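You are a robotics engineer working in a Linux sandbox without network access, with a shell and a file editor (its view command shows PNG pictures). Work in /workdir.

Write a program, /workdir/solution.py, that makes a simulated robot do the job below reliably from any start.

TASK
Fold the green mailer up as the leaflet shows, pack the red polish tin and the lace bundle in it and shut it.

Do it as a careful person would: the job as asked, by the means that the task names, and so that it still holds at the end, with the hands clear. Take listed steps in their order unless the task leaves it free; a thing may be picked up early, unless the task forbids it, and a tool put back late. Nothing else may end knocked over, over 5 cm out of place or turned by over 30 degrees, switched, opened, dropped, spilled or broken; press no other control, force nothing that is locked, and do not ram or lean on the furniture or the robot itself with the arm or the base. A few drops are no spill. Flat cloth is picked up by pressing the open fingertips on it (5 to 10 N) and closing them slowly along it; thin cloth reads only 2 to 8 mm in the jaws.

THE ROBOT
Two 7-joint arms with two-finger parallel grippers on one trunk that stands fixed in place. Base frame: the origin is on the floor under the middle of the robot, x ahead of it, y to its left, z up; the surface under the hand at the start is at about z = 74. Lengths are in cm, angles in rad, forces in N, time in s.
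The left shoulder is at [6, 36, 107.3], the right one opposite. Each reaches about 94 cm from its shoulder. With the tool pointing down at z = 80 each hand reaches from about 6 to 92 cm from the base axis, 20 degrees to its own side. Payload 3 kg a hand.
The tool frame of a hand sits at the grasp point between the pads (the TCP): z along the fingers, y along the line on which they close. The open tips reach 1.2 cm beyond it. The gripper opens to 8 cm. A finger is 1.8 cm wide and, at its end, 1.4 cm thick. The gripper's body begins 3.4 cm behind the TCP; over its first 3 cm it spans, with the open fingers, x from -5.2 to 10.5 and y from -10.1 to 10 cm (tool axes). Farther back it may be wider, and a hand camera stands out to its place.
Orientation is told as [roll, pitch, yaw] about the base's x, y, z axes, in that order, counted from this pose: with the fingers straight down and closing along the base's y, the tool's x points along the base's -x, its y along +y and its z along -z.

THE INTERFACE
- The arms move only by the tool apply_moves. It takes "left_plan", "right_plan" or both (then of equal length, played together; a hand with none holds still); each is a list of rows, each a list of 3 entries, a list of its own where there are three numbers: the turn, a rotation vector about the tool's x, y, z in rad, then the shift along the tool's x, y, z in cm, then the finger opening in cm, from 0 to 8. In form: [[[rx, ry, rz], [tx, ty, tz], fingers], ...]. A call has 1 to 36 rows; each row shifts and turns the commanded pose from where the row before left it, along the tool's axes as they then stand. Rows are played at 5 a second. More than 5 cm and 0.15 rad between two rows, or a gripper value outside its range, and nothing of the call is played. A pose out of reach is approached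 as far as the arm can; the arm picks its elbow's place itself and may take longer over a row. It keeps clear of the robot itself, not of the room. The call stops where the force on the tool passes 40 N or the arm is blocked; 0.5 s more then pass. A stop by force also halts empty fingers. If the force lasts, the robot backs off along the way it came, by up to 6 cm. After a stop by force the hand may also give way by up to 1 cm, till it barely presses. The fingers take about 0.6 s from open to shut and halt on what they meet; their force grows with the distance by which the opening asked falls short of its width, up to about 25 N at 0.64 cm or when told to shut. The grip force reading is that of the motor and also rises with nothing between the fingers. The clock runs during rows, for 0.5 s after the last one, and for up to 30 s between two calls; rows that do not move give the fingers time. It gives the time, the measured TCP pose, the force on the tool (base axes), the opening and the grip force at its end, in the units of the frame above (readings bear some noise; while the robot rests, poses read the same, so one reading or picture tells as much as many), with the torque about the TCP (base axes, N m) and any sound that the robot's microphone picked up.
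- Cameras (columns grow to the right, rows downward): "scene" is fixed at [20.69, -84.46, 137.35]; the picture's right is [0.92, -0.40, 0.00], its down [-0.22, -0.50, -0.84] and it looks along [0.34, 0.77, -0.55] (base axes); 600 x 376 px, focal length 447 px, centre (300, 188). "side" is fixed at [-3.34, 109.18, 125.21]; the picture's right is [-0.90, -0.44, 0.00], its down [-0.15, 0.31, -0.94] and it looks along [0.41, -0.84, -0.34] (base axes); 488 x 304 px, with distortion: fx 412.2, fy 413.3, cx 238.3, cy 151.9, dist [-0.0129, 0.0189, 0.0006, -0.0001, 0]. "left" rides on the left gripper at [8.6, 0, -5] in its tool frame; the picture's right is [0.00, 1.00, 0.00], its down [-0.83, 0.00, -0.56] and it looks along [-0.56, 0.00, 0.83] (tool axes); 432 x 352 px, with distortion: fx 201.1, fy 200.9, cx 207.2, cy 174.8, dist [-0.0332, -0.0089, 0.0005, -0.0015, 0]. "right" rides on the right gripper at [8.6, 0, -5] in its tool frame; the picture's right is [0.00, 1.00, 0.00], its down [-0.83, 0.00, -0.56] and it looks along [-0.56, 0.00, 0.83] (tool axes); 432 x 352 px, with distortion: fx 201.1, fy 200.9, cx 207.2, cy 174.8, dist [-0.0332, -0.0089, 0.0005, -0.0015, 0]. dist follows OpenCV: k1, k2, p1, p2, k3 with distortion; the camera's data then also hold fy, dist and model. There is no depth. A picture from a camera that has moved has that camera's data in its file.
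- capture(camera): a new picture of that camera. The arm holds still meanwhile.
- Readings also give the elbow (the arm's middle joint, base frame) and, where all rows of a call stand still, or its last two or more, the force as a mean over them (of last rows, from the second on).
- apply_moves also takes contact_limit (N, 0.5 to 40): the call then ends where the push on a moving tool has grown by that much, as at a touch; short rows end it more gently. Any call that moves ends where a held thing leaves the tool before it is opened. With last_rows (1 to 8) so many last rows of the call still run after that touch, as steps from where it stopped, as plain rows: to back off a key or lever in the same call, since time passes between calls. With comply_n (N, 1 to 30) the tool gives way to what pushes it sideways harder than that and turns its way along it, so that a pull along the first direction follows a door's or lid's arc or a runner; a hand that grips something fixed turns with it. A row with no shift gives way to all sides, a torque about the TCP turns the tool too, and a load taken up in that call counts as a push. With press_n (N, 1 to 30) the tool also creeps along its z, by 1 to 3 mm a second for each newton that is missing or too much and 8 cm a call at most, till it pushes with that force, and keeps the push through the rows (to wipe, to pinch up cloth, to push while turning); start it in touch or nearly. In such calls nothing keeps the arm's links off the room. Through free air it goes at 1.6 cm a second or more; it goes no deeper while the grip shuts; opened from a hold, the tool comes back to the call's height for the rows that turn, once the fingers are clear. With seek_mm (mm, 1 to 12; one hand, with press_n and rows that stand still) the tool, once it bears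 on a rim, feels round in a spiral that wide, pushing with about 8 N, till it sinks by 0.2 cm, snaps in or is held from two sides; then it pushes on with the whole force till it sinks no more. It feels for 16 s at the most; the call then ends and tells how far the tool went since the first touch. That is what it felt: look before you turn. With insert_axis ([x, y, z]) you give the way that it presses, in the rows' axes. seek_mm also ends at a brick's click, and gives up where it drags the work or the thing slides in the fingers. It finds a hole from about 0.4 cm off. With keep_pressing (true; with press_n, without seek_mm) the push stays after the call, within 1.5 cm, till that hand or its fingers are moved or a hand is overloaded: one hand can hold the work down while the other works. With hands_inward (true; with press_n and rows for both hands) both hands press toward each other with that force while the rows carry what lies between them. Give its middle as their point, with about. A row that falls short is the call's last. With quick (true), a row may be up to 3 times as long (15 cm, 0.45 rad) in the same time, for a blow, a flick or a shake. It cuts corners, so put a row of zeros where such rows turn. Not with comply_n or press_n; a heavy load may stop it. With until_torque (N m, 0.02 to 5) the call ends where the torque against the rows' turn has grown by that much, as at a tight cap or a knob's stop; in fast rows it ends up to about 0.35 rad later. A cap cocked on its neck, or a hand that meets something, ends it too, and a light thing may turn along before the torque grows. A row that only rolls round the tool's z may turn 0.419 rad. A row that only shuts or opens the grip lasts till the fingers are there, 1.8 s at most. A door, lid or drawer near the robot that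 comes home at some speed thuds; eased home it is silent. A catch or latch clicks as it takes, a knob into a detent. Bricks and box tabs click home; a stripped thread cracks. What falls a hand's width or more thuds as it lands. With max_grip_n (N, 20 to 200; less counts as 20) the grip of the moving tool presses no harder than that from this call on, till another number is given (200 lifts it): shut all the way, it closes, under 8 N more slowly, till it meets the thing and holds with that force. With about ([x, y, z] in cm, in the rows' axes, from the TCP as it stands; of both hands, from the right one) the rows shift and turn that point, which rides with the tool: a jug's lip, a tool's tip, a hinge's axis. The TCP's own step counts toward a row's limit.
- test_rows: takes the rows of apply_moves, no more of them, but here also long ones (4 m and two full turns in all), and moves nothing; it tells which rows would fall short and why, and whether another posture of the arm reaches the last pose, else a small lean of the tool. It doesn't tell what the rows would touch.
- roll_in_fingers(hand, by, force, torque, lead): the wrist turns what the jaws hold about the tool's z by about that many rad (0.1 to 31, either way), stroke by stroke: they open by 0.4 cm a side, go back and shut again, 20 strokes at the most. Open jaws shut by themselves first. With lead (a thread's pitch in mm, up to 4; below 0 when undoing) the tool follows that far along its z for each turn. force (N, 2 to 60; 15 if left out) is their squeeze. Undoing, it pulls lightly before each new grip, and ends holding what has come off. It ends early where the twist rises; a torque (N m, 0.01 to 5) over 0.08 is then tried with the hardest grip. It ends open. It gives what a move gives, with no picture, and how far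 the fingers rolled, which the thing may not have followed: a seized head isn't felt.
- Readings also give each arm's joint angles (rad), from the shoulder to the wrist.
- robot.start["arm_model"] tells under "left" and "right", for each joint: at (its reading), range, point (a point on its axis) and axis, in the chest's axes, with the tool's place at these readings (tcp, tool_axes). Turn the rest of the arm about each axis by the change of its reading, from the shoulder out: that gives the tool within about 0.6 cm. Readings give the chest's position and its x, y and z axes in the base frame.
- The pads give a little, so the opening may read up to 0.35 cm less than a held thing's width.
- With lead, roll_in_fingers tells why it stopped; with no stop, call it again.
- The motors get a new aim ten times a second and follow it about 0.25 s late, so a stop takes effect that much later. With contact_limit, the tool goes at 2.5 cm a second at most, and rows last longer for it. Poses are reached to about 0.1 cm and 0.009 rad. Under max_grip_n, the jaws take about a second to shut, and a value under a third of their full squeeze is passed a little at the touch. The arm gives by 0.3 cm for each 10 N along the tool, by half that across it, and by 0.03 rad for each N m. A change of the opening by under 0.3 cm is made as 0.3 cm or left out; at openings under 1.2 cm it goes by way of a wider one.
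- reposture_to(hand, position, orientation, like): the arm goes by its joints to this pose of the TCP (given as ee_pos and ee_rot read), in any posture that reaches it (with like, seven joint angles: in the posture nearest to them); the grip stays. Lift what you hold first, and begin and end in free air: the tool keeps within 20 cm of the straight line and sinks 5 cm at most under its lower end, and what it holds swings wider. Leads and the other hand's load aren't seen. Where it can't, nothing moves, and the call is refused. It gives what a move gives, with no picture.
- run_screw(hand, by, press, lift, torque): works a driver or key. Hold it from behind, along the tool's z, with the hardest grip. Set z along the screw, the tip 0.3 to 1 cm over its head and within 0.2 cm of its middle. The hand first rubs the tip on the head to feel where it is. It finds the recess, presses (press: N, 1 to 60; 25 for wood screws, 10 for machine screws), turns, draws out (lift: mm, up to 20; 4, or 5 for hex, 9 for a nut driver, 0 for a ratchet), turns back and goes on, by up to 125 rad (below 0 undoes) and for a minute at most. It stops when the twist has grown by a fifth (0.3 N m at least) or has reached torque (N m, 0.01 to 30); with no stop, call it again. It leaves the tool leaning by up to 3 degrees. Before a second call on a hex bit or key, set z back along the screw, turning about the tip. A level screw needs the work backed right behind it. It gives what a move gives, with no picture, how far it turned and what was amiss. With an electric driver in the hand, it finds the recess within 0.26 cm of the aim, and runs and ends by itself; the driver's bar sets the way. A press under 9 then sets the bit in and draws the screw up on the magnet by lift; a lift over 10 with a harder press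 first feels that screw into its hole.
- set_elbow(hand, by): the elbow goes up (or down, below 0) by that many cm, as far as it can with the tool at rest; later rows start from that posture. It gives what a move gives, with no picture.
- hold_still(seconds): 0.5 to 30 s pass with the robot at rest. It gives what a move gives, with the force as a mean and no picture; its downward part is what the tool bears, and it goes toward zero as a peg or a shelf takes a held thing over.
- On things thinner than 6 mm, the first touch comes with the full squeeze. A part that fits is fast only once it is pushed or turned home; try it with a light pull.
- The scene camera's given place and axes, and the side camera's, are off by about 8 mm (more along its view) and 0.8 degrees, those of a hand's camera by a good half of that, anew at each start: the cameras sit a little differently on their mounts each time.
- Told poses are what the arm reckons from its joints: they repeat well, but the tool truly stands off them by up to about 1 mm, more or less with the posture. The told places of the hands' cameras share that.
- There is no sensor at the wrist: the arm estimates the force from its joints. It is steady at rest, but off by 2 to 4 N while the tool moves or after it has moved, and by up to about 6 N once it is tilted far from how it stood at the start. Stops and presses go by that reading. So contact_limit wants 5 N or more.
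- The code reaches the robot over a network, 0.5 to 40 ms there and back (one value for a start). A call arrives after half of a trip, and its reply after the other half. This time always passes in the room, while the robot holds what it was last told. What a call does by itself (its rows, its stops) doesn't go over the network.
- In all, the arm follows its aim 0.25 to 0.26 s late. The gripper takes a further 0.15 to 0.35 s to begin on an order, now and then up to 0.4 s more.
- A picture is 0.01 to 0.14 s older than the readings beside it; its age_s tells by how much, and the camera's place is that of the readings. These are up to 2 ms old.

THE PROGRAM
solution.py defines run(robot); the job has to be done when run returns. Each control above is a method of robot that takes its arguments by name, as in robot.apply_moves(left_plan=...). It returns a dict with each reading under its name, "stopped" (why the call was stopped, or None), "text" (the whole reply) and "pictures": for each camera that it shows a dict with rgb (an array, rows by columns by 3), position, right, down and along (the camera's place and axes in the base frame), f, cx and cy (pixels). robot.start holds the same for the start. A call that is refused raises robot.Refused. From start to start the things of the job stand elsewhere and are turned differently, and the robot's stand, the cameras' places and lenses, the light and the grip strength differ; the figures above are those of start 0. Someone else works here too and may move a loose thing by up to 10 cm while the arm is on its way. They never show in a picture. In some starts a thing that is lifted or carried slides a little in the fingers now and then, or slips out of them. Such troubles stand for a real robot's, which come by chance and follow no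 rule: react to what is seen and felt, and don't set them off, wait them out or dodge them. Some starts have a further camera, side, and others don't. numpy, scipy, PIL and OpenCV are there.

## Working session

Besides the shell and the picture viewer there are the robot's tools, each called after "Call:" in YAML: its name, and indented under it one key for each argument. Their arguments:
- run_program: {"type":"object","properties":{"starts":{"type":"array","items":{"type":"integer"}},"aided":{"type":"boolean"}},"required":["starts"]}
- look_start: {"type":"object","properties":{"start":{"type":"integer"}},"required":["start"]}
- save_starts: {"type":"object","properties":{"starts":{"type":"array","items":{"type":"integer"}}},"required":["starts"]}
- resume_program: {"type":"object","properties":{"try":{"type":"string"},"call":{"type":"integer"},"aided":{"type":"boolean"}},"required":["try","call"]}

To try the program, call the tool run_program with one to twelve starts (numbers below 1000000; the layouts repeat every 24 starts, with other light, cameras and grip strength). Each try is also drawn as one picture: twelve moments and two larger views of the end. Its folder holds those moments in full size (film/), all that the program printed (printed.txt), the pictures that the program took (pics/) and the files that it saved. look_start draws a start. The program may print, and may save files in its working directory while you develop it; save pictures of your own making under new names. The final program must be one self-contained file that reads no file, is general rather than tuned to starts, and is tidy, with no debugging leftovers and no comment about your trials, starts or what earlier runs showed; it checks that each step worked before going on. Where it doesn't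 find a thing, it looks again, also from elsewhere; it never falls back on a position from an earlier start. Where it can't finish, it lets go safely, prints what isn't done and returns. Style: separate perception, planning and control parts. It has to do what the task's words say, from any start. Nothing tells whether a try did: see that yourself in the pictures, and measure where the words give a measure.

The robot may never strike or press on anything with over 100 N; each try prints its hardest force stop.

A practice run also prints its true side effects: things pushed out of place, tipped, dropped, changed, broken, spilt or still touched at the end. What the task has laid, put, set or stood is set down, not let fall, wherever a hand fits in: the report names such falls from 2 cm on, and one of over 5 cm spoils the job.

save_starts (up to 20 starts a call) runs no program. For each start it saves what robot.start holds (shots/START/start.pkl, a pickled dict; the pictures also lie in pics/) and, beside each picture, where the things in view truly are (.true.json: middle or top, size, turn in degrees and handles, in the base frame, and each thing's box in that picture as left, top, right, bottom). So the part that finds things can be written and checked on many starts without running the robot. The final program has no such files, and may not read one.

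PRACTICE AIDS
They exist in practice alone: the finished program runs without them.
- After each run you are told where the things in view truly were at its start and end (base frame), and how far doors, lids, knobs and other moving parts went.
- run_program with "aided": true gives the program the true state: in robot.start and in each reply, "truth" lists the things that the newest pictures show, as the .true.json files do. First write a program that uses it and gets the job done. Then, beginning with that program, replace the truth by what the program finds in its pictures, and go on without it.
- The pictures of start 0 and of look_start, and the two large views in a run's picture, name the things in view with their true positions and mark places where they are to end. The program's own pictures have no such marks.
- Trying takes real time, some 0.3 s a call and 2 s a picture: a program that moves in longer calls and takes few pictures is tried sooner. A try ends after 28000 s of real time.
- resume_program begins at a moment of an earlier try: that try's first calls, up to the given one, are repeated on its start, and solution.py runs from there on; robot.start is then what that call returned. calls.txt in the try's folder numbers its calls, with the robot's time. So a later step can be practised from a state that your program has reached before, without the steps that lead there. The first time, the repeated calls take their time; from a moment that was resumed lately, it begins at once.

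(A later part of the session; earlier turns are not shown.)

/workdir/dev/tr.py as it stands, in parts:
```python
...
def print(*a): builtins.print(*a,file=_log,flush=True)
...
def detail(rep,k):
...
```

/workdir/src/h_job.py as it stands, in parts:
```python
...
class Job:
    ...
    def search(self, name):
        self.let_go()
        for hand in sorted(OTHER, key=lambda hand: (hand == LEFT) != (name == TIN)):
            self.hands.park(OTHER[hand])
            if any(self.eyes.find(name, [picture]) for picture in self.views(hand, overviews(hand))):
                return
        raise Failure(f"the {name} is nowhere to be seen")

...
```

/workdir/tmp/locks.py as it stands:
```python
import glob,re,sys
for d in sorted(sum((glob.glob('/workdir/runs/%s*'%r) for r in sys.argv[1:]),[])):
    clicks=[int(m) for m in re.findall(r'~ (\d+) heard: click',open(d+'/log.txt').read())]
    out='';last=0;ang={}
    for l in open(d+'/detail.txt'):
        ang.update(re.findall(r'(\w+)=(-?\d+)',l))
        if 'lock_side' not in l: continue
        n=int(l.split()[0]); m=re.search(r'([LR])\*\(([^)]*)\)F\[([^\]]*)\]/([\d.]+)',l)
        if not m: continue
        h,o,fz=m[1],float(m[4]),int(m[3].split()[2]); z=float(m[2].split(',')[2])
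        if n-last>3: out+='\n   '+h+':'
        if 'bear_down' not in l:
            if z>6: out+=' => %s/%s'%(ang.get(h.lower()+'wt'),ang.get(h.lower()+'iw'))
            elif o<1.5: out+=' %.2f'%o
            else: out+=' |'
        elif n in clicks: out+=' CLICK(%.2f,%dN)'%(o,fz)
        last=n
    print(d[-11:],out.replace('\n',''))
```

```bash
cd /workdir && python3 tmp/locks.py 089 090 091; ls runs | grep 091; grep -n "shut_lid" runs/091_start74*/detail.txt | head -40
```

```text
089_start25 
089_start26    L: 0.90 1.09 | | 0.90 0.99 CLICK(1.08,30N) | => 90/91   R: 0.94 0.89 | | 0.89 1.05 CLICK(1.00,24N) | => 89/92
089_start27    L: 0.88 0.88 | | 0.88 0.98 | | 0.91 0.94 | | 0.94 0.98 CLICK(1.01,22N) | => 90/90   R: 1.01 0.88 | | 0.94 0.94 | => 90/90
089_start29    L: 1.17 1.20 | | 0.90 1.01 | | 0.92 0.94 CLICK(0.99,28N) | => 90/90   R: 1.06 1.03 | | 0.90 0.99 CLICK(1.03,21N) | => 89/91
089_start30    L: 0.92 1.06 | | 0.90 0.93 CLICK(1.02,30N) | => 89/90   R: 0.92 1.00 CLICK(1.05,21N) | => 89/91
089_start32    L: 0.92 1.07 | | 0.92 1.00 CLICK(0.99,31N) | => 89/90   R: 1.22 0.90 0.88 | | 0.88 0.99 CLICK(0.99,22N) | => 89/92
089_start34    L: 0.90 1.05 | | 0.90 0.97 | | 0.94 0.94 | => 90/90   R: 0.94 1.09 | | 0.90 0.97 CLICK(1.05,22N) | => 89/91
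089_start35 
089_start36    L: 0.92 1.16 | | 0.89 0.89 CLICK(0.99,30N) | => 90/91   R: 0.89 1.12 CLICK(0.99,25N) | => 88/91
/089_start4    L: | 0.89 0.96 | | 0.91 1.03 CLICK(1.01,31N) | => 90/90   R: 0.89 0.96 | | 0.89 0.89 | | 0.89 0.91 CLICK(0.96,21N) | => 88/91
089_start40    L: 1.18 1.18 | | 0.90 1.02 | | 0.90 0.96 CLICK(1.05,32N) | => 90/90   R: 1.05 1.08 | | 0.90 0.96 CLICK(1.02,20N) | => 90/91
089_start45    L: 1.03 1.05 | | 0.89 0.95 | | 0.95 0.95 | => 90/90   R: 0.92 1.11 | | 0.89 0.92 CLICK(1.00,18N) | => 90/90
090_start24    L: 0.90 1.07 | | 0.90 0.97 CLICK(1.05,28N) | => 90/90   R: 0.97 1.03 CLICK(1.05,21N) | => 88/91
090_start33    L: 1.46 0.88 1.09 | | 0.90 0.91 | | 0.92 0.97 | => 90/91   R: 0.88 0.90 CLICK(0.99,21N) | => 90/90
090_start39    L: 0.91 1.15 | | 0.91 0.91 | | 0.94 0.96 | => 90/90   R: 0.96 1.15 | | 0.91 0.94 | | 0.94 0.94 | => 90/91
090_start41    L: 0.95 1.10 | | 0.92 1.06 | | 0.93 0.98 | | 0.97 0.96 | => 90/91   R: 0.89 1.04 CLICK(0.97,22N) | => 89/91
090_start42    L: 0.87 0.87 | | 0.90 0.99 | | 0.90 0.96 | | 0.96 0.93 | => 90/91   R: 0.90 1.05 CLICK(1.02,24N) | => 90/91
090_start43 
090_start44    L: 0.90 0.96 | | 0.90 0.90 | | 0.90 0.90 | | 0.93 0.93 | => 90/91   R: 1.44 0.90 1.02 | | 0.90 0.96 CLICK(1.02,23N) | => 89/91
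090_start46    L: 0.87 0.90 | | 0.90 0.90 | | 0.90 0.92 | | 0.92 0.98 | => 90/90   R: 0.87 1.01 CLICK(1.01,23N) | => 89/91
090_start47    L: 0.94 1.06 | | 0.90 0.95 CLICK(1.01,30N) | => 91/90   R: 0.90 1.10 CLICK(0.99,20N) | => 89/92
090_start49    L: 0.86 0.97 | | 0.89 0.89 | | 0.89 0.92 CLICK(0.97,29N) | => 90/90   R: 0.89 1.00 CLICK(1.00,23N) | => 89/91
090_start59    L: 0.88 1.09 | | 0.88 0.88 CLICK(1.02,30N) | => 90/90   R: 0.88 0.99 | | 0.88 0.88 CLICK(0.95,21N) | => 89/92
090_start62    L: 0.88 1.00 | | 0.88 0.92 CLICK(1.00,29N) | => 90/90   R: 1.00 0.88 | | 0.88 0.88 | | 0.88 0.88 CLICK(1.00,17N) | => 90/90
091_start24    L: 0.88 1.07 | | 0.90 0.92 | | 0.94 0.94 | => 90/91   R: 0.94 1.05 CLICK(1.03,24N) | => 90/91
091_start43    L: 0.87 0.98 | | 0.90 1.01 | | 0.90 0.90 CLICK(0.98,30N) | => 90/91   R: 0.87 0.95 CLICK(1.04,22N) | => 89/91
091_start74    L: 0.89 1.00 | | 0.89 0.93 | | 0.93 0.93 | => 90/91   R: 0.89 0.96 CLICK(1.04,24N) | => 89/91
091_start75    L: | 0.90 1.00 | | 0.90 0.90 | | 0.90 0.93 CLICK(1.00,28N) | => 89/90   R: 1.10 1.05 | | 0.90 0.88 | | 0.88 0.95 | | 0.90 0.90 CLICK(1.00,19N) | => 89/92
091_start76    L: 0.93 1.12 | | 0.90 1.02 CLICK(1.09,30N) | => 90/90   R: 1.06 1.09 | | 0.90 0.96 CLICK(0.99,19N) | => 89/91
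091_start77    L: 0.95 0.92 | | 0.90 0.96 | | 0.91 0.94 CLICK(1.02,28N) | => 90/90   R: 0.96 0.88 | | 0.89 0.96 CLICK(1.00,20N) | => 90/91
091_start78    L: 0.94 1.05 | | 0.90 0.94 CLICK(1.01,31N) | => 90/90   R: 0.90 1.09 | | 0.90 0.90 | | 0.90 0.94 CLICK(1.01,23N) | => 89/91
091_start79    L: 0.88 0.90 | | 0.88 0.90 | | 0.92 0.94 CLICK(0.96,22N) | => 90/91   R: 0.88 0.88 | | 0.88 0.90 CLICK(1.02,16N) | => 90/91
091_start80    L: 0.88 1.00 | | 0.88 0.92 CLICK(1.00,30N) | => 89/90   R: 0.88 0.92 | | 0.88 0.88 | | 0.88 0.88 | | 0.88 0.88 | | | => 38/77   R: 0.88 1.00 CLICK(1.00,18N) | => 81/98
091_start82    L: 0.91 1.04 | | 0.91 0.99 CLICK(1.09,31N) | => 90/91   R: 1.07 1.07 | | 0.88 0.91 | | 0.91 0.96 CLICK(1.01,23N) | => 89/90
091_start84    L: 0.96 0.93 | | 0.90 0.99 | | 0.90 0.93 CLICK(0.99,29N) | => 91/89   R: 0.90 1.05 | | 0.90 0.93 CLICK(0.99,19N) | => 90/91
091_start85    L: 0.90 1.13 | | 0.90 0.97 | | 0.94 0.94 | => 90/90   R: 1.03 1.07 | | 0.90 0.94 CLICK(1.01,20N) | => 88/92
091_start24
091_start43
091_start74
091_start75
091_start76
091_start77
091_start78
091_start79
091_start80
091_start82
091_start84
091_start85
449:554 fly:1423/shut_lid  box0.2,0.1,-0  
450:555 shut_lid:2043/<module> L*(7.7,-0.0,23.5)F[2 0 1]/4.70  box0.2,0.1,-0  
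451:556 shut_lid:2046/<module> L*(1.4,-0.0,16.0)F[-1  0  1]/7.03 tf=85 lid=13 bw=91 box0.2,0.2,-0  
452:557 shut_lid:2046/<module> L*(-1.9,-0.1,9.1)F[-1  0  5]/6.47 lid=62 tf=112 box0.0,0.1,0  
453:558 shut_lid:2047/<module> L*(-2.9,-0.0,8.0)F[-2  0  4]/7.99 lid=84 tf=62 box-0.2,0.1,0  
454:559 bear_down:1385/shut_lid L*(-2.9,-0.0,8.0)F[ 1 -1  6]/7.99 tf=59 box-0.2,0.1,0  
455:560 bear_down:1385/shut_lid L*(-2.9,-0.1,8.0)F[-1 -1 10]/7.99 lid=85 tf=55 box-0.2,0.1,0  
456:561 bear_down:1385/shut_lid L*(-2.9,0.0,7.9)F[ 0 -3 14]/7.99 tf=52 box-0.2,0.1,0  
457:562 bear_down:1385/shut_lid L*(-2.9,-0.0,7.8)F[ 0 -1 18]/7.99 tf=50 box-0.2,0.1,0  
458:563 shut_lid:2049/<module> L*(-3.1,0.1,8.6)F[-1 -1  0]/7.99 lid=77 tf=55 box-0.5,0.2,0  
464:573 fly:1423/shut_lid L*(-6.6,-0.0,18.5)F[-1 -1  1]/4.70  box0.2,0.3,0  
465:574 shut_lid:2043/<module> L*(-6.6,-0.0,18.5)F[-1  0  1]/4.70  box0.2,0.3,0  
466:575 shut_lid:2046/<module> L*(-1.9,0.0,8.9)F[0 0 0]/6.55 tf=63 lid=73 box2.8,0.4,0  
467:576 shut_lid:2047/<module> L*(-2.9,-0.1,8.1)F[-1  0  4]/7.99 tf=57 fw=91 lid=85 box2.3,0.2,0  
468:577 bear_down:1385/shut_lid L*(-2.9,-0.0,8.0)F[-3  1  8]/7.96 tf=52 box2.3,0.2,0  
469:578 bear_down:1385/shut_lid L*(-2.9,-0.0,8.0)F[-1 -1 11]/7.99 tf=50 box2.3,0.2,0  
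470:579 bear_down:1385/shut_lid L*(-2.9,-0.1,8.0)F[-3 -3 15]/7.96 tf=47 box2.3,0.2,0  
471:580 bear_down:1385/shut_lid L*(-2.9,-0.1,7.9)F[-4 -2 17]/7.96  box2.3,0.2,0  
472:581 shut_lid:2049/<module> L*(-2.9,0.2,8.7)F[ 1 -1  1]/7.99 tf=49 lid=81 box2.3,0.4,0  
478:591 fly:1423/shut_lid  box0.4,0.4,2  
479:592 shut_lid:2043/<module> L*(-6.9,-0.0,18.2)F[ 0  1 -1]/4.70  box0.4,0.4,2  
480:593 shut_lid:2046/<module> L*(-2.0,0.0,8.9)F[1 0 1]/6.51 tf=63 lid=74 box2.8,0.4,0  
481:594 shut_lid:2047/<module> L*(-2.9,-0.0,8.1)F[ 1 -1  4]/7.96 tf=56 lid=86 box2.3,0.4,-0  
482:595 bear_down:1385/shut_lid L*(-2.9,-0.0,8.0)F[-1 -1  7]/7.96 tf=52 box2.3,0.4,-0  
483:596 bear_down:1385/shut_lid L*(-2.9,-0.0,8.0)F[-1 -1 11]/7.96 tf=49 box2.3,0.4,-0  
484:597 bear_down:1385/shut_lid L*(-2.9,-0.0,8.0)F[ 1 -1 14]/7.96 tf=48 box2.3,0.4,-0  
485:598 bear_down:1385/shut_lid L*(-2.9,-0.0,7.9)F[-1 -2 18]/7.96 tf=45 lid=87 box2.3,0.4,-0  
486:599 shut_lid:2049/<module> L*(-3.1,0.1,8.7)F[ 2 -1  0]/7.96 tf=49 lid=81 box2.1,0.4,-0  
492:609 fly:1423/shut_lid  box0.2,0.1,0  
493:610 shut_lid:2043/<module> L*(-6.9,-0.1,18.1)F[-2  0  0]/4.66  box0.2,0.1,0  
494:611 shut_lid:2046/<module> L*(-2.1,-0.0,8.9)F[ 2 -2  1]/6.55 tf=63 lid=73 box2.5,0.1,0  
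495:612 shut_lid:2047/<module> L*(-3.0,-0.1,8.0)F[0 1 6]/7.99 tf=56 lid=86 box2.0,0.0,-0  
496:613 bear_down:1385/shut_lid L*(-3.0,-0.1,8.0)F[-2 -1 10]/7.96 tf=52 box2.0,0.0,-0  
497:614 bear_down:1385/shut_lid L*(-2.9,-0.1,8.0)F[-2 -3 13]/7.96 tf=49 box2.0,0.0,-0  
498:615 bear_down:1385/shut_lid L*(-2.9,-0.0,7.9)F[-2 -3 17]/7.96 tf=46 box2.0,0.0,-0  
499:616 shut_lid:2049/<module> L*(-2.8,0.2,8.8)F[ 3 -1  1]/7.99 tf=49 lid=80 box2.1,0.1,-0  
```

```bash
cd /workdir && for d in runs/091_*; do echo $d; grep "shut_lid" $d/detail.txt | cut -c1-150 | sed -n 2,4p; grep -A3 "== .* shut" $d/log.txt | tail -2 | cut -c1-160; done
```

```text
runs/091_start24
555 shut_lid:2043/<module> L*(7.2,-0.1,23.5)F[0 1 0]/4.66  box-0.1,0.1,-1  
556 shut_lid:2046/<module> L*(1.2,-0.1,15.5)F[0 2 1]/6.99 tf=89 lid=15 bw=91 box-0.0,0.1,-1  
557 shut_lid:2046/<module> L*(-0.6,-0.2,11.9)F[0 0 4]/6.53 tf=114 lid=35 box-0.5,0.1,-1  stopped in row 11 (left hand): the held thing left the tool; 
   ! 557 stopped in row 11 (left hand): the held thing left the tool; the commanded pose is now the measured one
  568 see -0.03,-0.10,0.0 w0.00  | lid=91 tf=88 | (49.6,22.9,-7) 
runs/091_start43
566 shut_lid:2043/<module> L*(7.6,0.0,23.3)F[1 0 1]/4.70  box-0.0,-0.0,-1  
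567 shut_lid:2046/<module> L*(1.3,-0.0,15.3)F[0 0 3]/7.03 tf=90 lid=15 bw=91 box-0.0,-0.0,-1  
568 shut_lid:2046/<module> L*(-1.8,0.1,8.9)F[1 0 4]/6.58 lid=63 tf=112 box-0.1,-0.1,-0  
  579 see 0.13,0.03,0.2 w0.00  | lid=91 tf=88 | (52.4,10.6,2) 
The mailer is folded, packed and shut.
runs/091_start74
555 shut_lid:2043/<module> L*(7.7,-0.0,23.5)F[2 0 1]/4.70  box0.2,0.1,-0  
556 shut_lid:2046/<module> L*(1.4,-0.0,16.0)F[-1  0  1]/7.03 tf=85 lid=13 bw=91 box0.2,0.2,-0  
557 shut_lid:2046/<module> L*(-1.9,-0.1,9.1)F[-1  0  5]/6.47 lid=62 tf=112 box0.0,0.1,0  
  620 see -0.15,-0.15,-0.1 w0.06 tf+23 |  | (55.0,15.8,-20) 
Trying to shut the lid: it did not hold.
runs/091_start75
610 shut_lid:2043/<module> L*(7.5,-0.0,23.3)F[-2  1  2]/4.70  box0.0,0.1,0  
611 shut_lid:2046/<module> L*(1.1,0.0,15.3)F[2 2 1]/6.95 tf=87 lid=18 bw=91 box-0.1,0.1,-0  
612 shut_lid:2046/<module> L*(-2.0,-0.0,8.9)F[ 0 -1  3]/6.58 lid=63 tf=113 box-0.3,0.1,0  
  623 see -0.04,-0.10,0.1 w0.00  | lid=91 tf=88 | (49.5,17.2,-17) 
The mailer is folded, packed and shut.
runs/091_start76
531 shut_lid:2043/<module> L*(6.9,0.1,23.2)F[-1 -1  1]/4.67  box-0.1,0.1,-0  
532 shut_lid:2046/<module> L*(1.3,0.1,15.3)F[3 0 3]/7.01 tf=92 lid=15 bw=91 box-0.0,0.1,-0  
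533 shut_lid:2046/<module> L*(-1.7,0.1,8.8)F[ 3 -1  5]/6.66 lid=63 tf=113 box-0.1,0.0,-0  
  543 see 0.18,-0.03,0.4 w0.00  | lid=91 tf=88 | (55.4,8.1,3) 
The mailer is folded, packed and shut.
runs/091_start77
599 shut_lid:2043/<module> L*(7.3,-0.0,23.2)F[ 0  2 -1]/4.67  box0.1,0.1,-0  
600 shut_lid:2046/<module> L*(1.2,-0.0,15.3)F[ 0 -1  4]/7.00 tf=88 lid=18 bw=91 box0.1,0.1,-0  
601 shut_lid:2046/<module> L*(-1.8,-0.0,8.9)F[ 3 -1  9]/6.64 lid=66 tf=105 box0.5,0.0,-0  
  611 see -0.09,-0.05,0.1 w0.00  | lid=91 tf=88 | (49.7,10.9,-8) 
The mailer is folded, packed and shut.
runs/091_start78
620 shut_lid:2043/<module> L*(7.6,0.1,23.4)F[1 5 4]/4.68  box0.2,-0.0,-0  
621 shut_lid:2046/<module> L*(1.3,0.1,15.5)F[2 0 2]/7.02 tf=89 lid=15 bw=91 box0.2,-0.0,-0  
622 shut_lid:2046/<module> L*(-0.6,0.1,11.5)F[-1 -2  2]/6.63 tf=114 lid=38 box-0.3,-0.0,0  stopped in row 11 (left hand): the held thing left the tool
   ! 622 stopped in row 11 (left hand): the held thing left the tool; the commanded pose is now the measured one
  635 see -0.19,0.04,0.5 w0.01  | lid=91 tf=88 | (49.4,11.1,-2) 
runs/091_start79
587 shut_lid:2043/<module> L*(7.2,0.0,23.5)F[ 0 -1  0]/4.66  box0.1,0.2,-1  
588 shut_lid:2046/<module> L*(1.1,0.0,15.5)F[1 1 2]/6.96 tf=86 lid=18 bw=91 box0.0,0.1,-1  
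589 shut_lid:2046/<module> L*(-2.1,-0.0,9.0)F[1 0 6]/6.54 tf=104 lid=66 box0.4,0.1,-0  
  600 see -0.12,-0.14,0.0 w0.00  | lid=92 tf=88 bw=91 | (50.2,10.5,-3) 
The mailer is folded, packed and shut.
runs/091_start80
617 shut_lid:2043/<module> L*(7.6,-0.1,23.5)F[ 0 -1  3]/4.72  box-0.1,0.1,-0  
618 shut_lid:2046/<module> L*(1.3,-0.1,15.5)F[-2  0  2]/6.92 tf=89 lid=16 bw=91 box-0.2,0.0,-1  
619 shut_lid:2046/<module> L*(-0.7,-0.1,11.4)F[-2  1  1]/6.60 lid=39 tf=115 box-0.3,-0.0,-0  stopped in row 12 (left hand): the held thing left the to
   ! 619 stopped in row 12 (left hand): the held thing left the tool; the commanded pose is now the measured one
  630 see 0.06,-0.08,0.0 w0.00  | lid=91 tf=88 | (52.3,28.8,-2) 
runs/091_start82
567 shut_lid:2043/<module> L*(6.9,0.0,23.3)F[ 2 -1  0]/4.65  box-0.1,0.0,-1  
568 shut_lid:2046/<module> L*(1.0,-0.0,15.3)F[-1 -1  4]/6.99 tf=88 lid=17 bw=91 box-0.1,0.1,-1  
569 shut_lid:2046/<module> L*(-2.2,-0.0,8.9)F[ 0 -2  5]/6.50 lid=66 tf=108 box-0.1,0.0,-0  
  580 see 0.06,0.01,0.4 w0.00  | lid=91 tf=88 | (52.7,20.0,3) 
The mailer is folded, packed and shut.
runs/091_start84
616 shut_lid:2043/<module> L*(6.8,0.2,23.3)F[0 0 2]/4.71  box0.1,-0.1,-0  
617 shut_lid:2046/<module> L*(1.1,0.2,15.3)F[2 0 2]/6.93 tf=90 lid=16 bw=91 box0.1,-0.1,-0  
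618 shut_lid:2046/<module> L*(-2.0,0.2,8.8)F[ 1 -2  3]/6.63 lid=67 tf=106 box0.1,-0.1,0  
  628 see -0.11,0.03,-0.2 w0.01 rlw-6 | lid=91 tf=88 | (52.7,17.1,-3) 
The mailer is folded, packed and shut.
runs/091_start85
595 shut_lid:2043/<module> L*(7.0,-0.1,23.2)F[-2  2  2]/4.68  box0.0,0.1,-0  
596 shut_lid:2046/<module> L*(1.1,-0.0,15.2)F[ 0 -3  2]/6.93 tf=90 lid=18 bw=91 box-0.1,0.1,-1  
597 shut_lid:2046/<module> L*(-2.0,0.0,8.8)F[2 0 6]/6.72 lid=63 tf=112 box-0.2,0.1,0  
  607 see -0.01,-0.05,0.3 w0.00  | lid=92 tf=88 | (49.7,11.1,-8) 
The mailer is folded, packed and shut.
```

```bash
cd /workdir && grep -n "lock_side" runs/091_start80*/detail.txt | sed 's/lock_side:[0-9]*\/fold_side/lock/; s/bear_down:[0-9]*\/lock_side/bear/' | awk -F: '{$1="";print}' | cut -c1-150 | grep "R\*" | sed 's/L([^)]*)F\[[^]]*\]\/[0-9.]*//' | head -90
```

```text
 370 lock  R*(-1.1,-9.4,3.9)F[-1 -2  3]/0.88 riw=123 rwt=56 box-0.2,0.1,-0  
 371 lock  R*(-1.0,-9.4,3.8)F[ 1 -1  0]/0.92 rwt=54 box-0.2,0.0,-0  
 372 bear  R*(-1.0,-9.4,3.7)F[ 0 -1  2]/0.88 rwt=57 box-0.2,0.1,-0  
 373 bear  R*(-1.0,-9.4,3.7)F[-1  2  7]/0.88 riw=122 box-0.2,0.1,-0  
 374 bear  R*(-1.0,-9.4,3.7)F[0 4 9]/0.88  box-0.2,0.1,-0  
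 375 bear  R*(-1.0,-9.4,3.7)F[-1  6 13]/0.88 rwt=59 box-0.2,0.1,-0  
 376 bear  R*(-1.0,-9.4,3.7)F[ 1 10 17]/0.88  box-0.2,0.1,-0  
 377 bear  R*(-1.0,-9.4,3.7)F[ 3 12 22]/0.88 riw=120 box-0.2,0.0,-0  
 378 bear  R*(-1.0,-9.4,3.7)F[ 2 13 26]/0.88  box-0.2,0.0,-0  
 379 bear  R*(-1.0,-9.4,3.7)F[ 3 15 27]/0.88 rwt=60 box-0.2,0.0,-0  
 380 bear  R*(-1.0,-9.4,3.7)F[ 4 17 29]/0.88  box-0.2,0.0,-0  
 381 lock  R*(-1.0,-9.4,3.7)F[1 0 0]/2.00 riw=118 rwt=53 box-0.2,0.0,-0  
 382 lock  R*(-1.1,-9.4,3.8)F[1 0 0]/2.00 riw=116 rwt=55 box-0.2,0.0,-0  
 383 lock  R*(-1.0,-9.4,3.7)F[ 0 -2  1]/0.88 riw=122 rwt=58 box-0.2,0.1,-0  
 384 lock  R*(-1.1,-9.4,3.8)F[ 0 -1 -2]/0.88  box-0.2,0.1,-0  
 385 bear  R*(-1.0,-9.4,3.8)F[-4  1  6]/0.88  box-0.2,0.1,0  
 386 bear  R*(-1.0,-9.4,3.8)F[-2  5 10]/0.88  box-0.2,0.1,0  
 387 bear  R*(-1.0,-9.4,3.8)F[-1  6 12]/0.88  box-0.2,0.1,0  
 388 bear  R*(-1.0,-9.4,3.8)F[-1 11 15]/0.88  box-0.2,0.1,0  
 389 bear  R*(-1.0,-9.4,3.7)F[ 1 12 20]/0.88 riw=120 rwt=59 box-0.2,0.1,0  
 390 bear  R*(-1.0,-9.4,3.7)F[ 0 15 24]/0.88  box-0.1,0.1,0  
 391 bear  R*(-1.0,-9.4,3.7)F[ 1 16 26]/0.88  box-0.2,0.0,-0  
 392 bear  R*(-1.0,-9.5,3.7)F[ 0 15 31]/0.88  box-0.2,0.0,-0  
 393 lock  R*(-1.0,-9.5,3.7)F[0 1 2]/2.00 riw=117 rwt=55 box-0.1,0.1,0  
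 394 lock  R*(-1.0,-9.4,3.7)F[0 2 2]/2.00 riw=116 box-0.2,0.0,-0  
 395 lock  R*(-1.0,-9.4,3.8)F[ 0 -2  2]/0.88 riw=122 rwt=58 box-0.2,0.1,-0  
 396 lock  R*(-1.0,-9.4,3.8)F[1 1 2]/0.88  box-0.2,0.1,-0  
 397 bear  R*(-1.0,-9.4,3.8)F[-2  0  4]/0.88  box-0.2,0.1,-0  
 398 bear  R*(-1.0,-9.4,3.8)F[0 4 7]/0.88  box-0.2,0.1,-0  
 399 bear  R*(-1.0,-9.4,3.8)F[-1  5 12]/0.88  box-0.2,0.1,-0  
 400 bear  R*(-1.0,-9.4,3.8)F[ 2 10 13]/0.88 rwt=59 box-0.2,0.1,-0  
 401 bear  R*(-1.0,-9.4,3.8)F[ 2 11 17]/0.88 riw=120 box-0.2,0.1,-0  
 402 bear  R*(-1.0,-9.4,3.8)F[ 0 11 22]/0.88  box-0.2,0.1,-0  
 403 bear  R*(-1.0,-9.4,3.8)F[ 1 12 26]/0.88  box-0.2,0.1,-0  
 404 bear  R*(-1.0,-9.4,3.7)F[ 0 15 28]/0.88 rwt=60 box-0.2,0.0,-0  
 405 bear  R*(-1.0,-9.4,3.7)F[ 2 17 30]/0.88 riw=119 box-0.2,0.0,-0  
 406 lock  R*(-1.1,-9.4,3.8)F[0 1 0]/2.00 riw=117 rwt=54 box-0.2,0.0,-0  
 407 lock  R*(-1.1,-9.4,3.8)F[-2  0 -1]/2.00 riw=115 rwt=56 box-0.2,0.0,-0  
 408 lock  R*(-1.1,-9.4,3.7)F[ 0 -3 -1]/0.88 riw=122 rwt=58 box-0.2,0.1,-0  
 409 lock  R*(-1.1,-9.4,3.8)F[ 0  0 -1]/0.88 riw=123 rwt=56 box-0.2,0.1,0  
 410 bear  R*(-1.1,-9.4,3.8)F[-4 -1  6]/0.88 riw=122 rwt=58 box-0.2,0.1,-0  
 411 bear  R*(-1.1,-9.4,3.8)F[-5  2 10]/0.88  box-0.2,0.1,-0  
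 412 bear  R*(-1.1,-9.4,3.8)F[-4  7 11]/0.88  box-0.2,0.1,0  
 413 bear  R*(-1.1,-9.4,3.8)F[-3  8 16]/0.88 rwt=59 box-0.2,0.1,0  
 414 bear  R*(-1.1,-9.4,3.8)F[-4 10 21]/0.88 riw=120 box-0.2,0.1,0  
 415 bear  R*(-1.1,-9.4,3.8)F[-5 12 25]/0.88  box-0.2,0.1,0  
 416 bear  R*(-1.1,-9.4,3.7)F[-4 15 26]/0.88  box-0.2,0.1,0  
 417 bear  R*(-1.1,-9.4,3.7)F[-6 16 31]/0.88 riw=119 rwt=61 box-0.2,0.1,0  
 418 lock  R*(-1.1,-9.4,3.8)F[-1  0  1]/2.00 riw=116 rwt=55 box-0.2,0.1,-0  
 419 lock  R*(-1.1,-9.4,3.7)F[-2  1  1]/2.00  box-0.2,0.1,-0  
 420 lock  R*(-1.1,-9.3,3.8)F[-2  1  0]/3.04 riw=112 rwt=52 box-0.2,0.1,-0  
 421 bear  R*(-1.1,-9.4,3.6)F[-1  1  1]/3.04 riw=114 box-0.2,0.1,-0  
 422 bear  R*(-1.0,-9.5,3.5)F[-3  0  4]/3.04  box-0.2,0.1,-0  
 423 bear  R*(-1.0,-9.5,3.5)F[-2  0  8]/3.04 riw=111 rwt=55 box-0.2,0.1,-0  
 424 bear  R*(-1.0,-9.5,3.5)F[ 0  2 12]/3.04 row=89 riw=108 rwt=58 box-0.2,0.1,-0  
 425 bear  R*(-1.0,-9.4,3.5)F[ 1  4 14]/3.04  box-0.2,0.1,-0  
 426 bear  R*(-1.0,-9.4,3.5)F[ 4  6 17]/3.04 riw=104 rwt=62 box-0.2,0.1,-0  
 427 bear  R*(-1.0,-9.4,3.5)F[ 4  9 19]/3.04 riw=103 rwt=64 box-0.1,0.0,-0  
 428 bear  R*(-1.0,-9.4,3.4)F[ 3 10 24]/3.04 riw=101 rwt=65 box-0.1,0.0,-0  
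 429 bear  R*(-1.0,-9.5,3.4)F[ 3 13 24]/3.04 riw=96 rwt=70 box-0.1,0.0,-0  
 430 lock  R*(-1.2,-10.1,8.3)F[-2 -1  2]/3.00 riw=77 rwt=38 rfe=87 row=60 rbe=88 box-0.1,0.1,0  
 443 lock  R*(-1.0,-9.3,4.0)F[-1  5  2]/0.88 riw=121 rwt=58 box-0.1,0.2,-0  
 444 lock  R*(-1.0,-9.2,3.9)F[-2  1  0]/1.00  box-0.1,0.2,-0  
 445 bear  R*(-1.0,-9.5,3.8)F[1 7 3]/1.12 riw=120 rwt=59 box-0.1,0.0,-1  
 446 bear  R*(-1.0,-9.5,3.7)F[0 6 6]/1.12  box-0.1,0.0,-1  
 447 bear  R*(-1.0,-9.5,3.5)F[2 3 4]/1.08 riw=118 rwt=61 box-0.1,0.1,-1  
 448 bear  R*(-1.0,-9.5,3.5)F[ 2  5 11]/1.12  box-0.2,0.0,-0  
 449 bear  R*(-1.1,-9.5,3.5)F[ 1  5 13]/1.12 riw=116 rwt=64 box-0.2,0.0,-0  
 450 bear  R*(-1.1,-9.5,3.4)F[-1  3 14]/1.08 riw=107 rwt=73 box-0.1,0.0,-1  
 451 bear  R*(-1.0,-9.5,3.3)F[-1  3 18]/1.00 riw=99 rwt=81 box-0.1,0.0,-1  
 452 lock  R*(-1.0,-9.3,3.3)F[ 0 -2  2]/3.04 rwt=80 box-0.1,0.3,0  
 453 bear  R*(-1.1,-9.5,3.3)F[-4  7 20]/3.04  box-0.1,0.2,-0  
 454 bear  R*(-1.0,-9.5,3.3)F[-4  7 25]/3.04 rwt=81 box-0.1,0.2,-0  
 455 lock  R*(-1.0,-10.1,8.2)F[-1 -4  0]/3.04 riw=98 box-0.1,0.3,0  
```

```bash
cd /workdir && grep -n "lock_side" runs/091_start78*/detail.txt | sed 's/lock_side:[0-9]*\/fold_side/lock/; s/bear_down:[0-9]*\/lock_side/bear/' | awk -F: '{$1="";print}' | cut -c1-150 | grep "R\*" | sed 's/L([^)]*)F\[[^]]*\]\/[0-9.]*//' | head -60; grep "~" runs/091_start78*/log.txt
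```

```text
 385 lock  R*(-0.9,-9.5,3.8)F[ 2 -1  1]/0.90 riw=123 rwt=56 box0.2,-0.0,-0  
 386 lock  R*(-0.9,-9.4,3.7)F[ 3  0 -2]/1.09 riw=124 rwt=52 box0.2,-0.1,-0  
 387 bear  R*(-1.0,-9.5,3.7)F[0 0 0]/0.90 riw=122 rwt=58 box0.2,-0.1,-0  stopped in row 2 (right hand)  the held thing 
 388 bear  R*(-1.1,-9.5,3.7)F[0 1 2]/0.97 riw=123 rwt=55 box0.1,-0.1,-1  
 389 bear  R*(-1.0,-9.6,3.6)F[0 1 0]/0.90 riw=121 rwt=58 box0.2,-0.1,-0  stopped in row 2 (right hand)  the held thing lef
 390 bear  R*(-1.0,-9.5,3.6)F[0 1 2]/0.90  box0.2,-0.1,-0  
 391 bear  R*(-0.9,-9.5,3.6)F[-2 -2  8]/0.90  box0.2,-0.0,-0  
 392 bear  R*(-0.9,-9.5,3.6)F[ 0 -1 11]/0.90  box0.2,-0.0,-0  
 393 bear  R*(-0.9,-9.5,3.6)F[ 3 -1 15]/0.90  box0.2,-0.0,-0  
 394 bear  R*(-1.0,-9.5,3.6)F[ 4  1 16]/0.90 riw=120 rwt=60 box0.2,-0.0,-0  
 395 bear  R*(-1.0,-9.5,3.6)F[ 7  1 19]/0.90  box0.2,-0.0,-0  
 396 bear  R*(-1.0,-9.5,3.6)F[ 6  0 24]/0.90  box0.2,-0.0,-0  
 397 bear  R*(-1.0,-9.5,3.6)F[ 6  1 28]/0.90  box0.1,-0.0,-0  
 398 bear  R*(-1.0,-9.5,3.5)F[ 6 -1 29]/0.90 rwt=61 box0.1,-0.0,-0  
 399 lock  R*(-1.0,-9.5,3.5)F[-2  2  0]/2.03 riw=118 rwt=53 box0.1,-0.1,-0  
 400 lock  R*(-0.9,-9.5,3.8)F[-2  2 -1]/2.03 riw=111 rwt=60 box0.1,-0.1,-0  
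 401 lock  R*(-1.0,-9.5,3.8)F[-1 -1 -1]/0.90 riw=119 box0.1,-0.1,-0  
 402 lock  R*(-0.9,-9.5,3.8)F[-1  0 -1]/0.90 riw=121 rwt=59 box0.1,-0.1,-0  
 403 bear  R*(-1.0,-9.5,3.7)F[1 1 0]/1.29 riw=118 box0.1,-0.1,-0  
 404 bear  R*(-0.9,-9.5,3.6)F[0 0 3]/0.90 riw=120 rwt=60 box0.2,-0.0,-0  
 405 bear  R*(-1.1,-9.5,3.5)F[-1 -1  6]/0.94 riw=118 rwt=62 box0.2,-0.1,-0  
 406 bear  R*(-1.0,-9.5,3.5)F[ 0 -2  8]/0.94  box0.2,-0.1,-0  
 407 bear  R*(-1.0,-9.5,3.4)F[-2 -4 13]/0.90 riw=113 rwt=67 box0.2,-0.1,-0  
 408 bear  R*(-1.0,-9.5,3.4)F[-2 -4 14]/0.90  box0.2,-0.1,-0  
 409 bear  R*(-1.0,-9.5,3.4)F[-2 -4 21]/0.90  box0.2,-0.0,-0  
 410 bear  R*(-1.0,-9.5,3.4)F[-2 -5 25]/0.90  box0.2,-0.0,-0  
 411 bear  R*(-1.0,-9.5,3.4)F[-3 -6 30]/0.94  box0.2,-0.0,-0  
 412 lock  R*(-1.0,-9.5,3.5)F[0 1 2]/2.03 riw=108 rwt=64 box0.2,-0.1,-0  
 413 lock  R*(-1.0,-9.5,3.8)F[0 2 0]/2.03 rwt=61 box0.1,-0.1,-0  
 414 lock  R*(-1.0,-9.5,3.8)F[ 1 -1  0]/0.90 riw=118 box0.1,-0.1,-0  
 415 lock  R*(-1.0,-9.5,3.8)F[ 1 -1  0]/0.94  box0.1,-0.1,-0  
 416 bear  R*(-1.0,-9.5,3.8)F[1 0 2]/0.94  box0.2,-0.0,-0  
 417 bear  R*(-1.0,-9.5,3.6)F[0 0 3]/0.94  box0.1,-0.0,-0  
 418 bear  R*(-1.0,-9.5,3.5)F[0 2 5]/0.94  box0.1,-0.1,-0  
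 419 bear  R*(-1.0,-9.5,3.5)F[0 2 8]/0.94  box0.1,-0.1,-0  
 420 bear  R*(-1.0,-9.5,3.4)F[ 1  0 12]/0.94 riw=115 rwt=65 box0.1,-0.1,-0  
 421 bear  R*(-1.0,-9.5,3.4)F[ 1  1 14]/0.94 riw=113 rwt=67 box0.1,-0.1,-0  
 422 bear  R*(-1.0,-9.5,3.3)F[ 0  0 18]/0.97 riw=107 rwt=73 box0.1,-0.1,-0  
 423 bear  R*(-1.1,-9.5,3.3)F[ 0 -1 20]/1.01 riw=100 rwt=79 box0.1,-0.1,-0  
 424 bear  R*(-1.1,-9.5,3.3)F[-2 -1 23]/1.01  box0.1,-0.1,-0  
 425 lock  R*(-1.1,-9.5,3.3)F[-1  2  2]/2.96  box0.1,-0.1,-0  
 426 bear  R*(-1.0,-9.4,3.2)F[-5  2 24]/2.96 riw=91 rwt=89 box0.1,-0.1,-0  
 427 lock  R*(-1.3,-9.6,8.0)F[-1  3  1]/2.96  box0.1,-0.1,-0  
   ~ 319 heard: click, click
   ~ 424 heard: click, click
```

```bash
cd /workdir && cat > tmp/locks2.py <<'E'
import glob,re,sys
for d in sorted(sum((glob.glob('/workdir/runs/%s*'%r) for r in sys.argv[1:]),[])):
    clicks=[int(m) for m in re.findall(r'~ (\d+) heard: click',open(d+'/log.txt').read())]
    out='';last=0;ang={};prev=None
    for l in open(d+'/detail.txt'):
        if 'lock_side' not in l: ang.update(re.findall(r'(\w+)=(-?\d+)',l)); continue
        n=int(l.split()[0]); m=re.search(r'([LR])\*\(([^)]*)\)F\[([^\]]*)\]/([\d.]+)',l)
        if not m: continue
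        h,o,F=m[1],float(m[4]),[int(x) for x in m[3].split()]; z=float(m[2].split(',')[2]); s=1 if h=='L' else -1
        if n-last>3: out+='  '+h+':'
        if 'bear_down' not in l and prev: out+=prev; prev=None
        ang.update(re.findall(r'(\w+)=(-?\d+)',l))
        if 'bear_down' in l and o<1.5: prev=' [%d %+d z%.1f %s%s]'%(F[2],s*F[1],z,ang.get(h.lower()+'wt'),'*'*(n in clicks))
        elif n in clicks: out+=' *'
        last=n
    print(d[-2:],out)
E
python3 tmp/locks2.py 090 091
```

```text
24   L: [30 -3 z3.4 67] [28 -3 z3.3 80*]  R: [21 +2 z3.3 81*]
33   L: [30 +5 z3.5 64] [30 +7 z3.3 79] *  R: [21 +6 z3.2 81*]
39   L: [30 -1 z3.5 64] [31 +3 z3.3 78] *  R: [30 +9 z3.5 69] [32 -2 z3.4 76] *
41   L: [31 +11 z3.5 63] [32 +2 z3.4 68] [28 +1 z3.3 78] *  R: [22 -2 z3.2 81*]
42   L: [32 +7 z3.8 58] [30 +4 z3.4 70] [30 +2 z3.3 76] *  R: [24 -3 z3.2 80*]
43 
44   L: [30 -1 z3.7 60] [30 +0 z3.4 69] [30 +3 z3.3 80] *  R: [28 +3 z3.7 60] [23 +0 z3.2 81*]
46   L: [28 +3 z3.5 65] [30 +1 z3.4 72] [28 +3 z3.3 80] *  R: [23 +3 z3.2 81*]
47   L: [30 +3 z3.4 70] [30 -1 z3.3 81*]  R: [20 -2 z3.3 81*]
49   L: [29 +6 z3.4 68] [29 +1 z3.3 76] [29 +2 z3.3 80*]  R: [23 +4 z3.3 81*]
59   L: [32 +7 z3.4 66] [30 +1 z3.3 80*]  R: [30 +4 z3.4 69] [21 -3 z3.3 80*]
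62   L: [29 +5 z3.4 71] [29 +4 z3.3 80*]  R: [30 -7 z3.8 60] [31 +1 z3.7 60] [17 -1 z3.3 80*]
24   L: [30 +4 z3.4 72] [29 +2 z3.3 79] *  R: [24 +2 z3.3 82*]
43   L: [28 +1 z3.4 66] [29 +7 z3.4 70] [30 +1 z3.3 80*]  R: [22 +4 z3.3 81*]
74   L: [31 +3 z3.4 65] [29 +2 z3.2 79] *  R: [24 +1 z3.3 81*]
75   L: [29 -1 z3.4 64] [28 -1 z3.3 73] [28 +4 z3.2 82*]  R: [31 +7 z3.6 60] [29 +1 z3.7 61] [30 -2 z3.7 60] [19 +1 z3.2 80*]
76   L: [30 +1 z3.4 65] [30 -2 z3.3 84*]  R: [30 -1 z3.4 70] [19 +2 z3.3 80*]
77   L: [33 +2 z3.5 60] [29 +0 z3.4 73] [28 +1 z3.3 80*]  R: [32 -7 z3.8 61] [20 -6 z3.3 81*]
78   L: [30 +3 z3.4 68] [31 +6 z3.3 80*]  R: [29 +1 z3.5 61] [30 +6 z3.4 67] [23 +1 z3.3 79*]
79   L: [28 +5 z3.5 66] [29 -1 z3.3 78] [22 +1 z3.3 80*]  R: [28 -2 z3.7 59] [16 -1 z3.3 80*]
80   L: [30 +5 z3.4 69] [30 +1 z3.3 80*]  R: [29 -17 z3.7 60] [31 -15 z3.7 59] [30 -17 z3.7 60] [31 -16 z3.7 61]  R: [18 -3 z3.3 81*]
82   L: [30 +5 z3.4 68] [31 +3 z3.3 80*]  R: [30 -2 z3.4 69] [31 +2 z3.5 65] [23 +1 z3.3 80*]
84   L: [30 -12 z3.5 61] [30 -6 z3.5 71] [29 -5 z3.3 80*]  R: [30 +0 z3.4 69] [19 +1 z3.3 80*]
85   L: [30 +0 z3.4 68] [29 +1 z3.3 80] *  R: [30 -2 z3.4 70] [20 +0 z3.3 81*]
```

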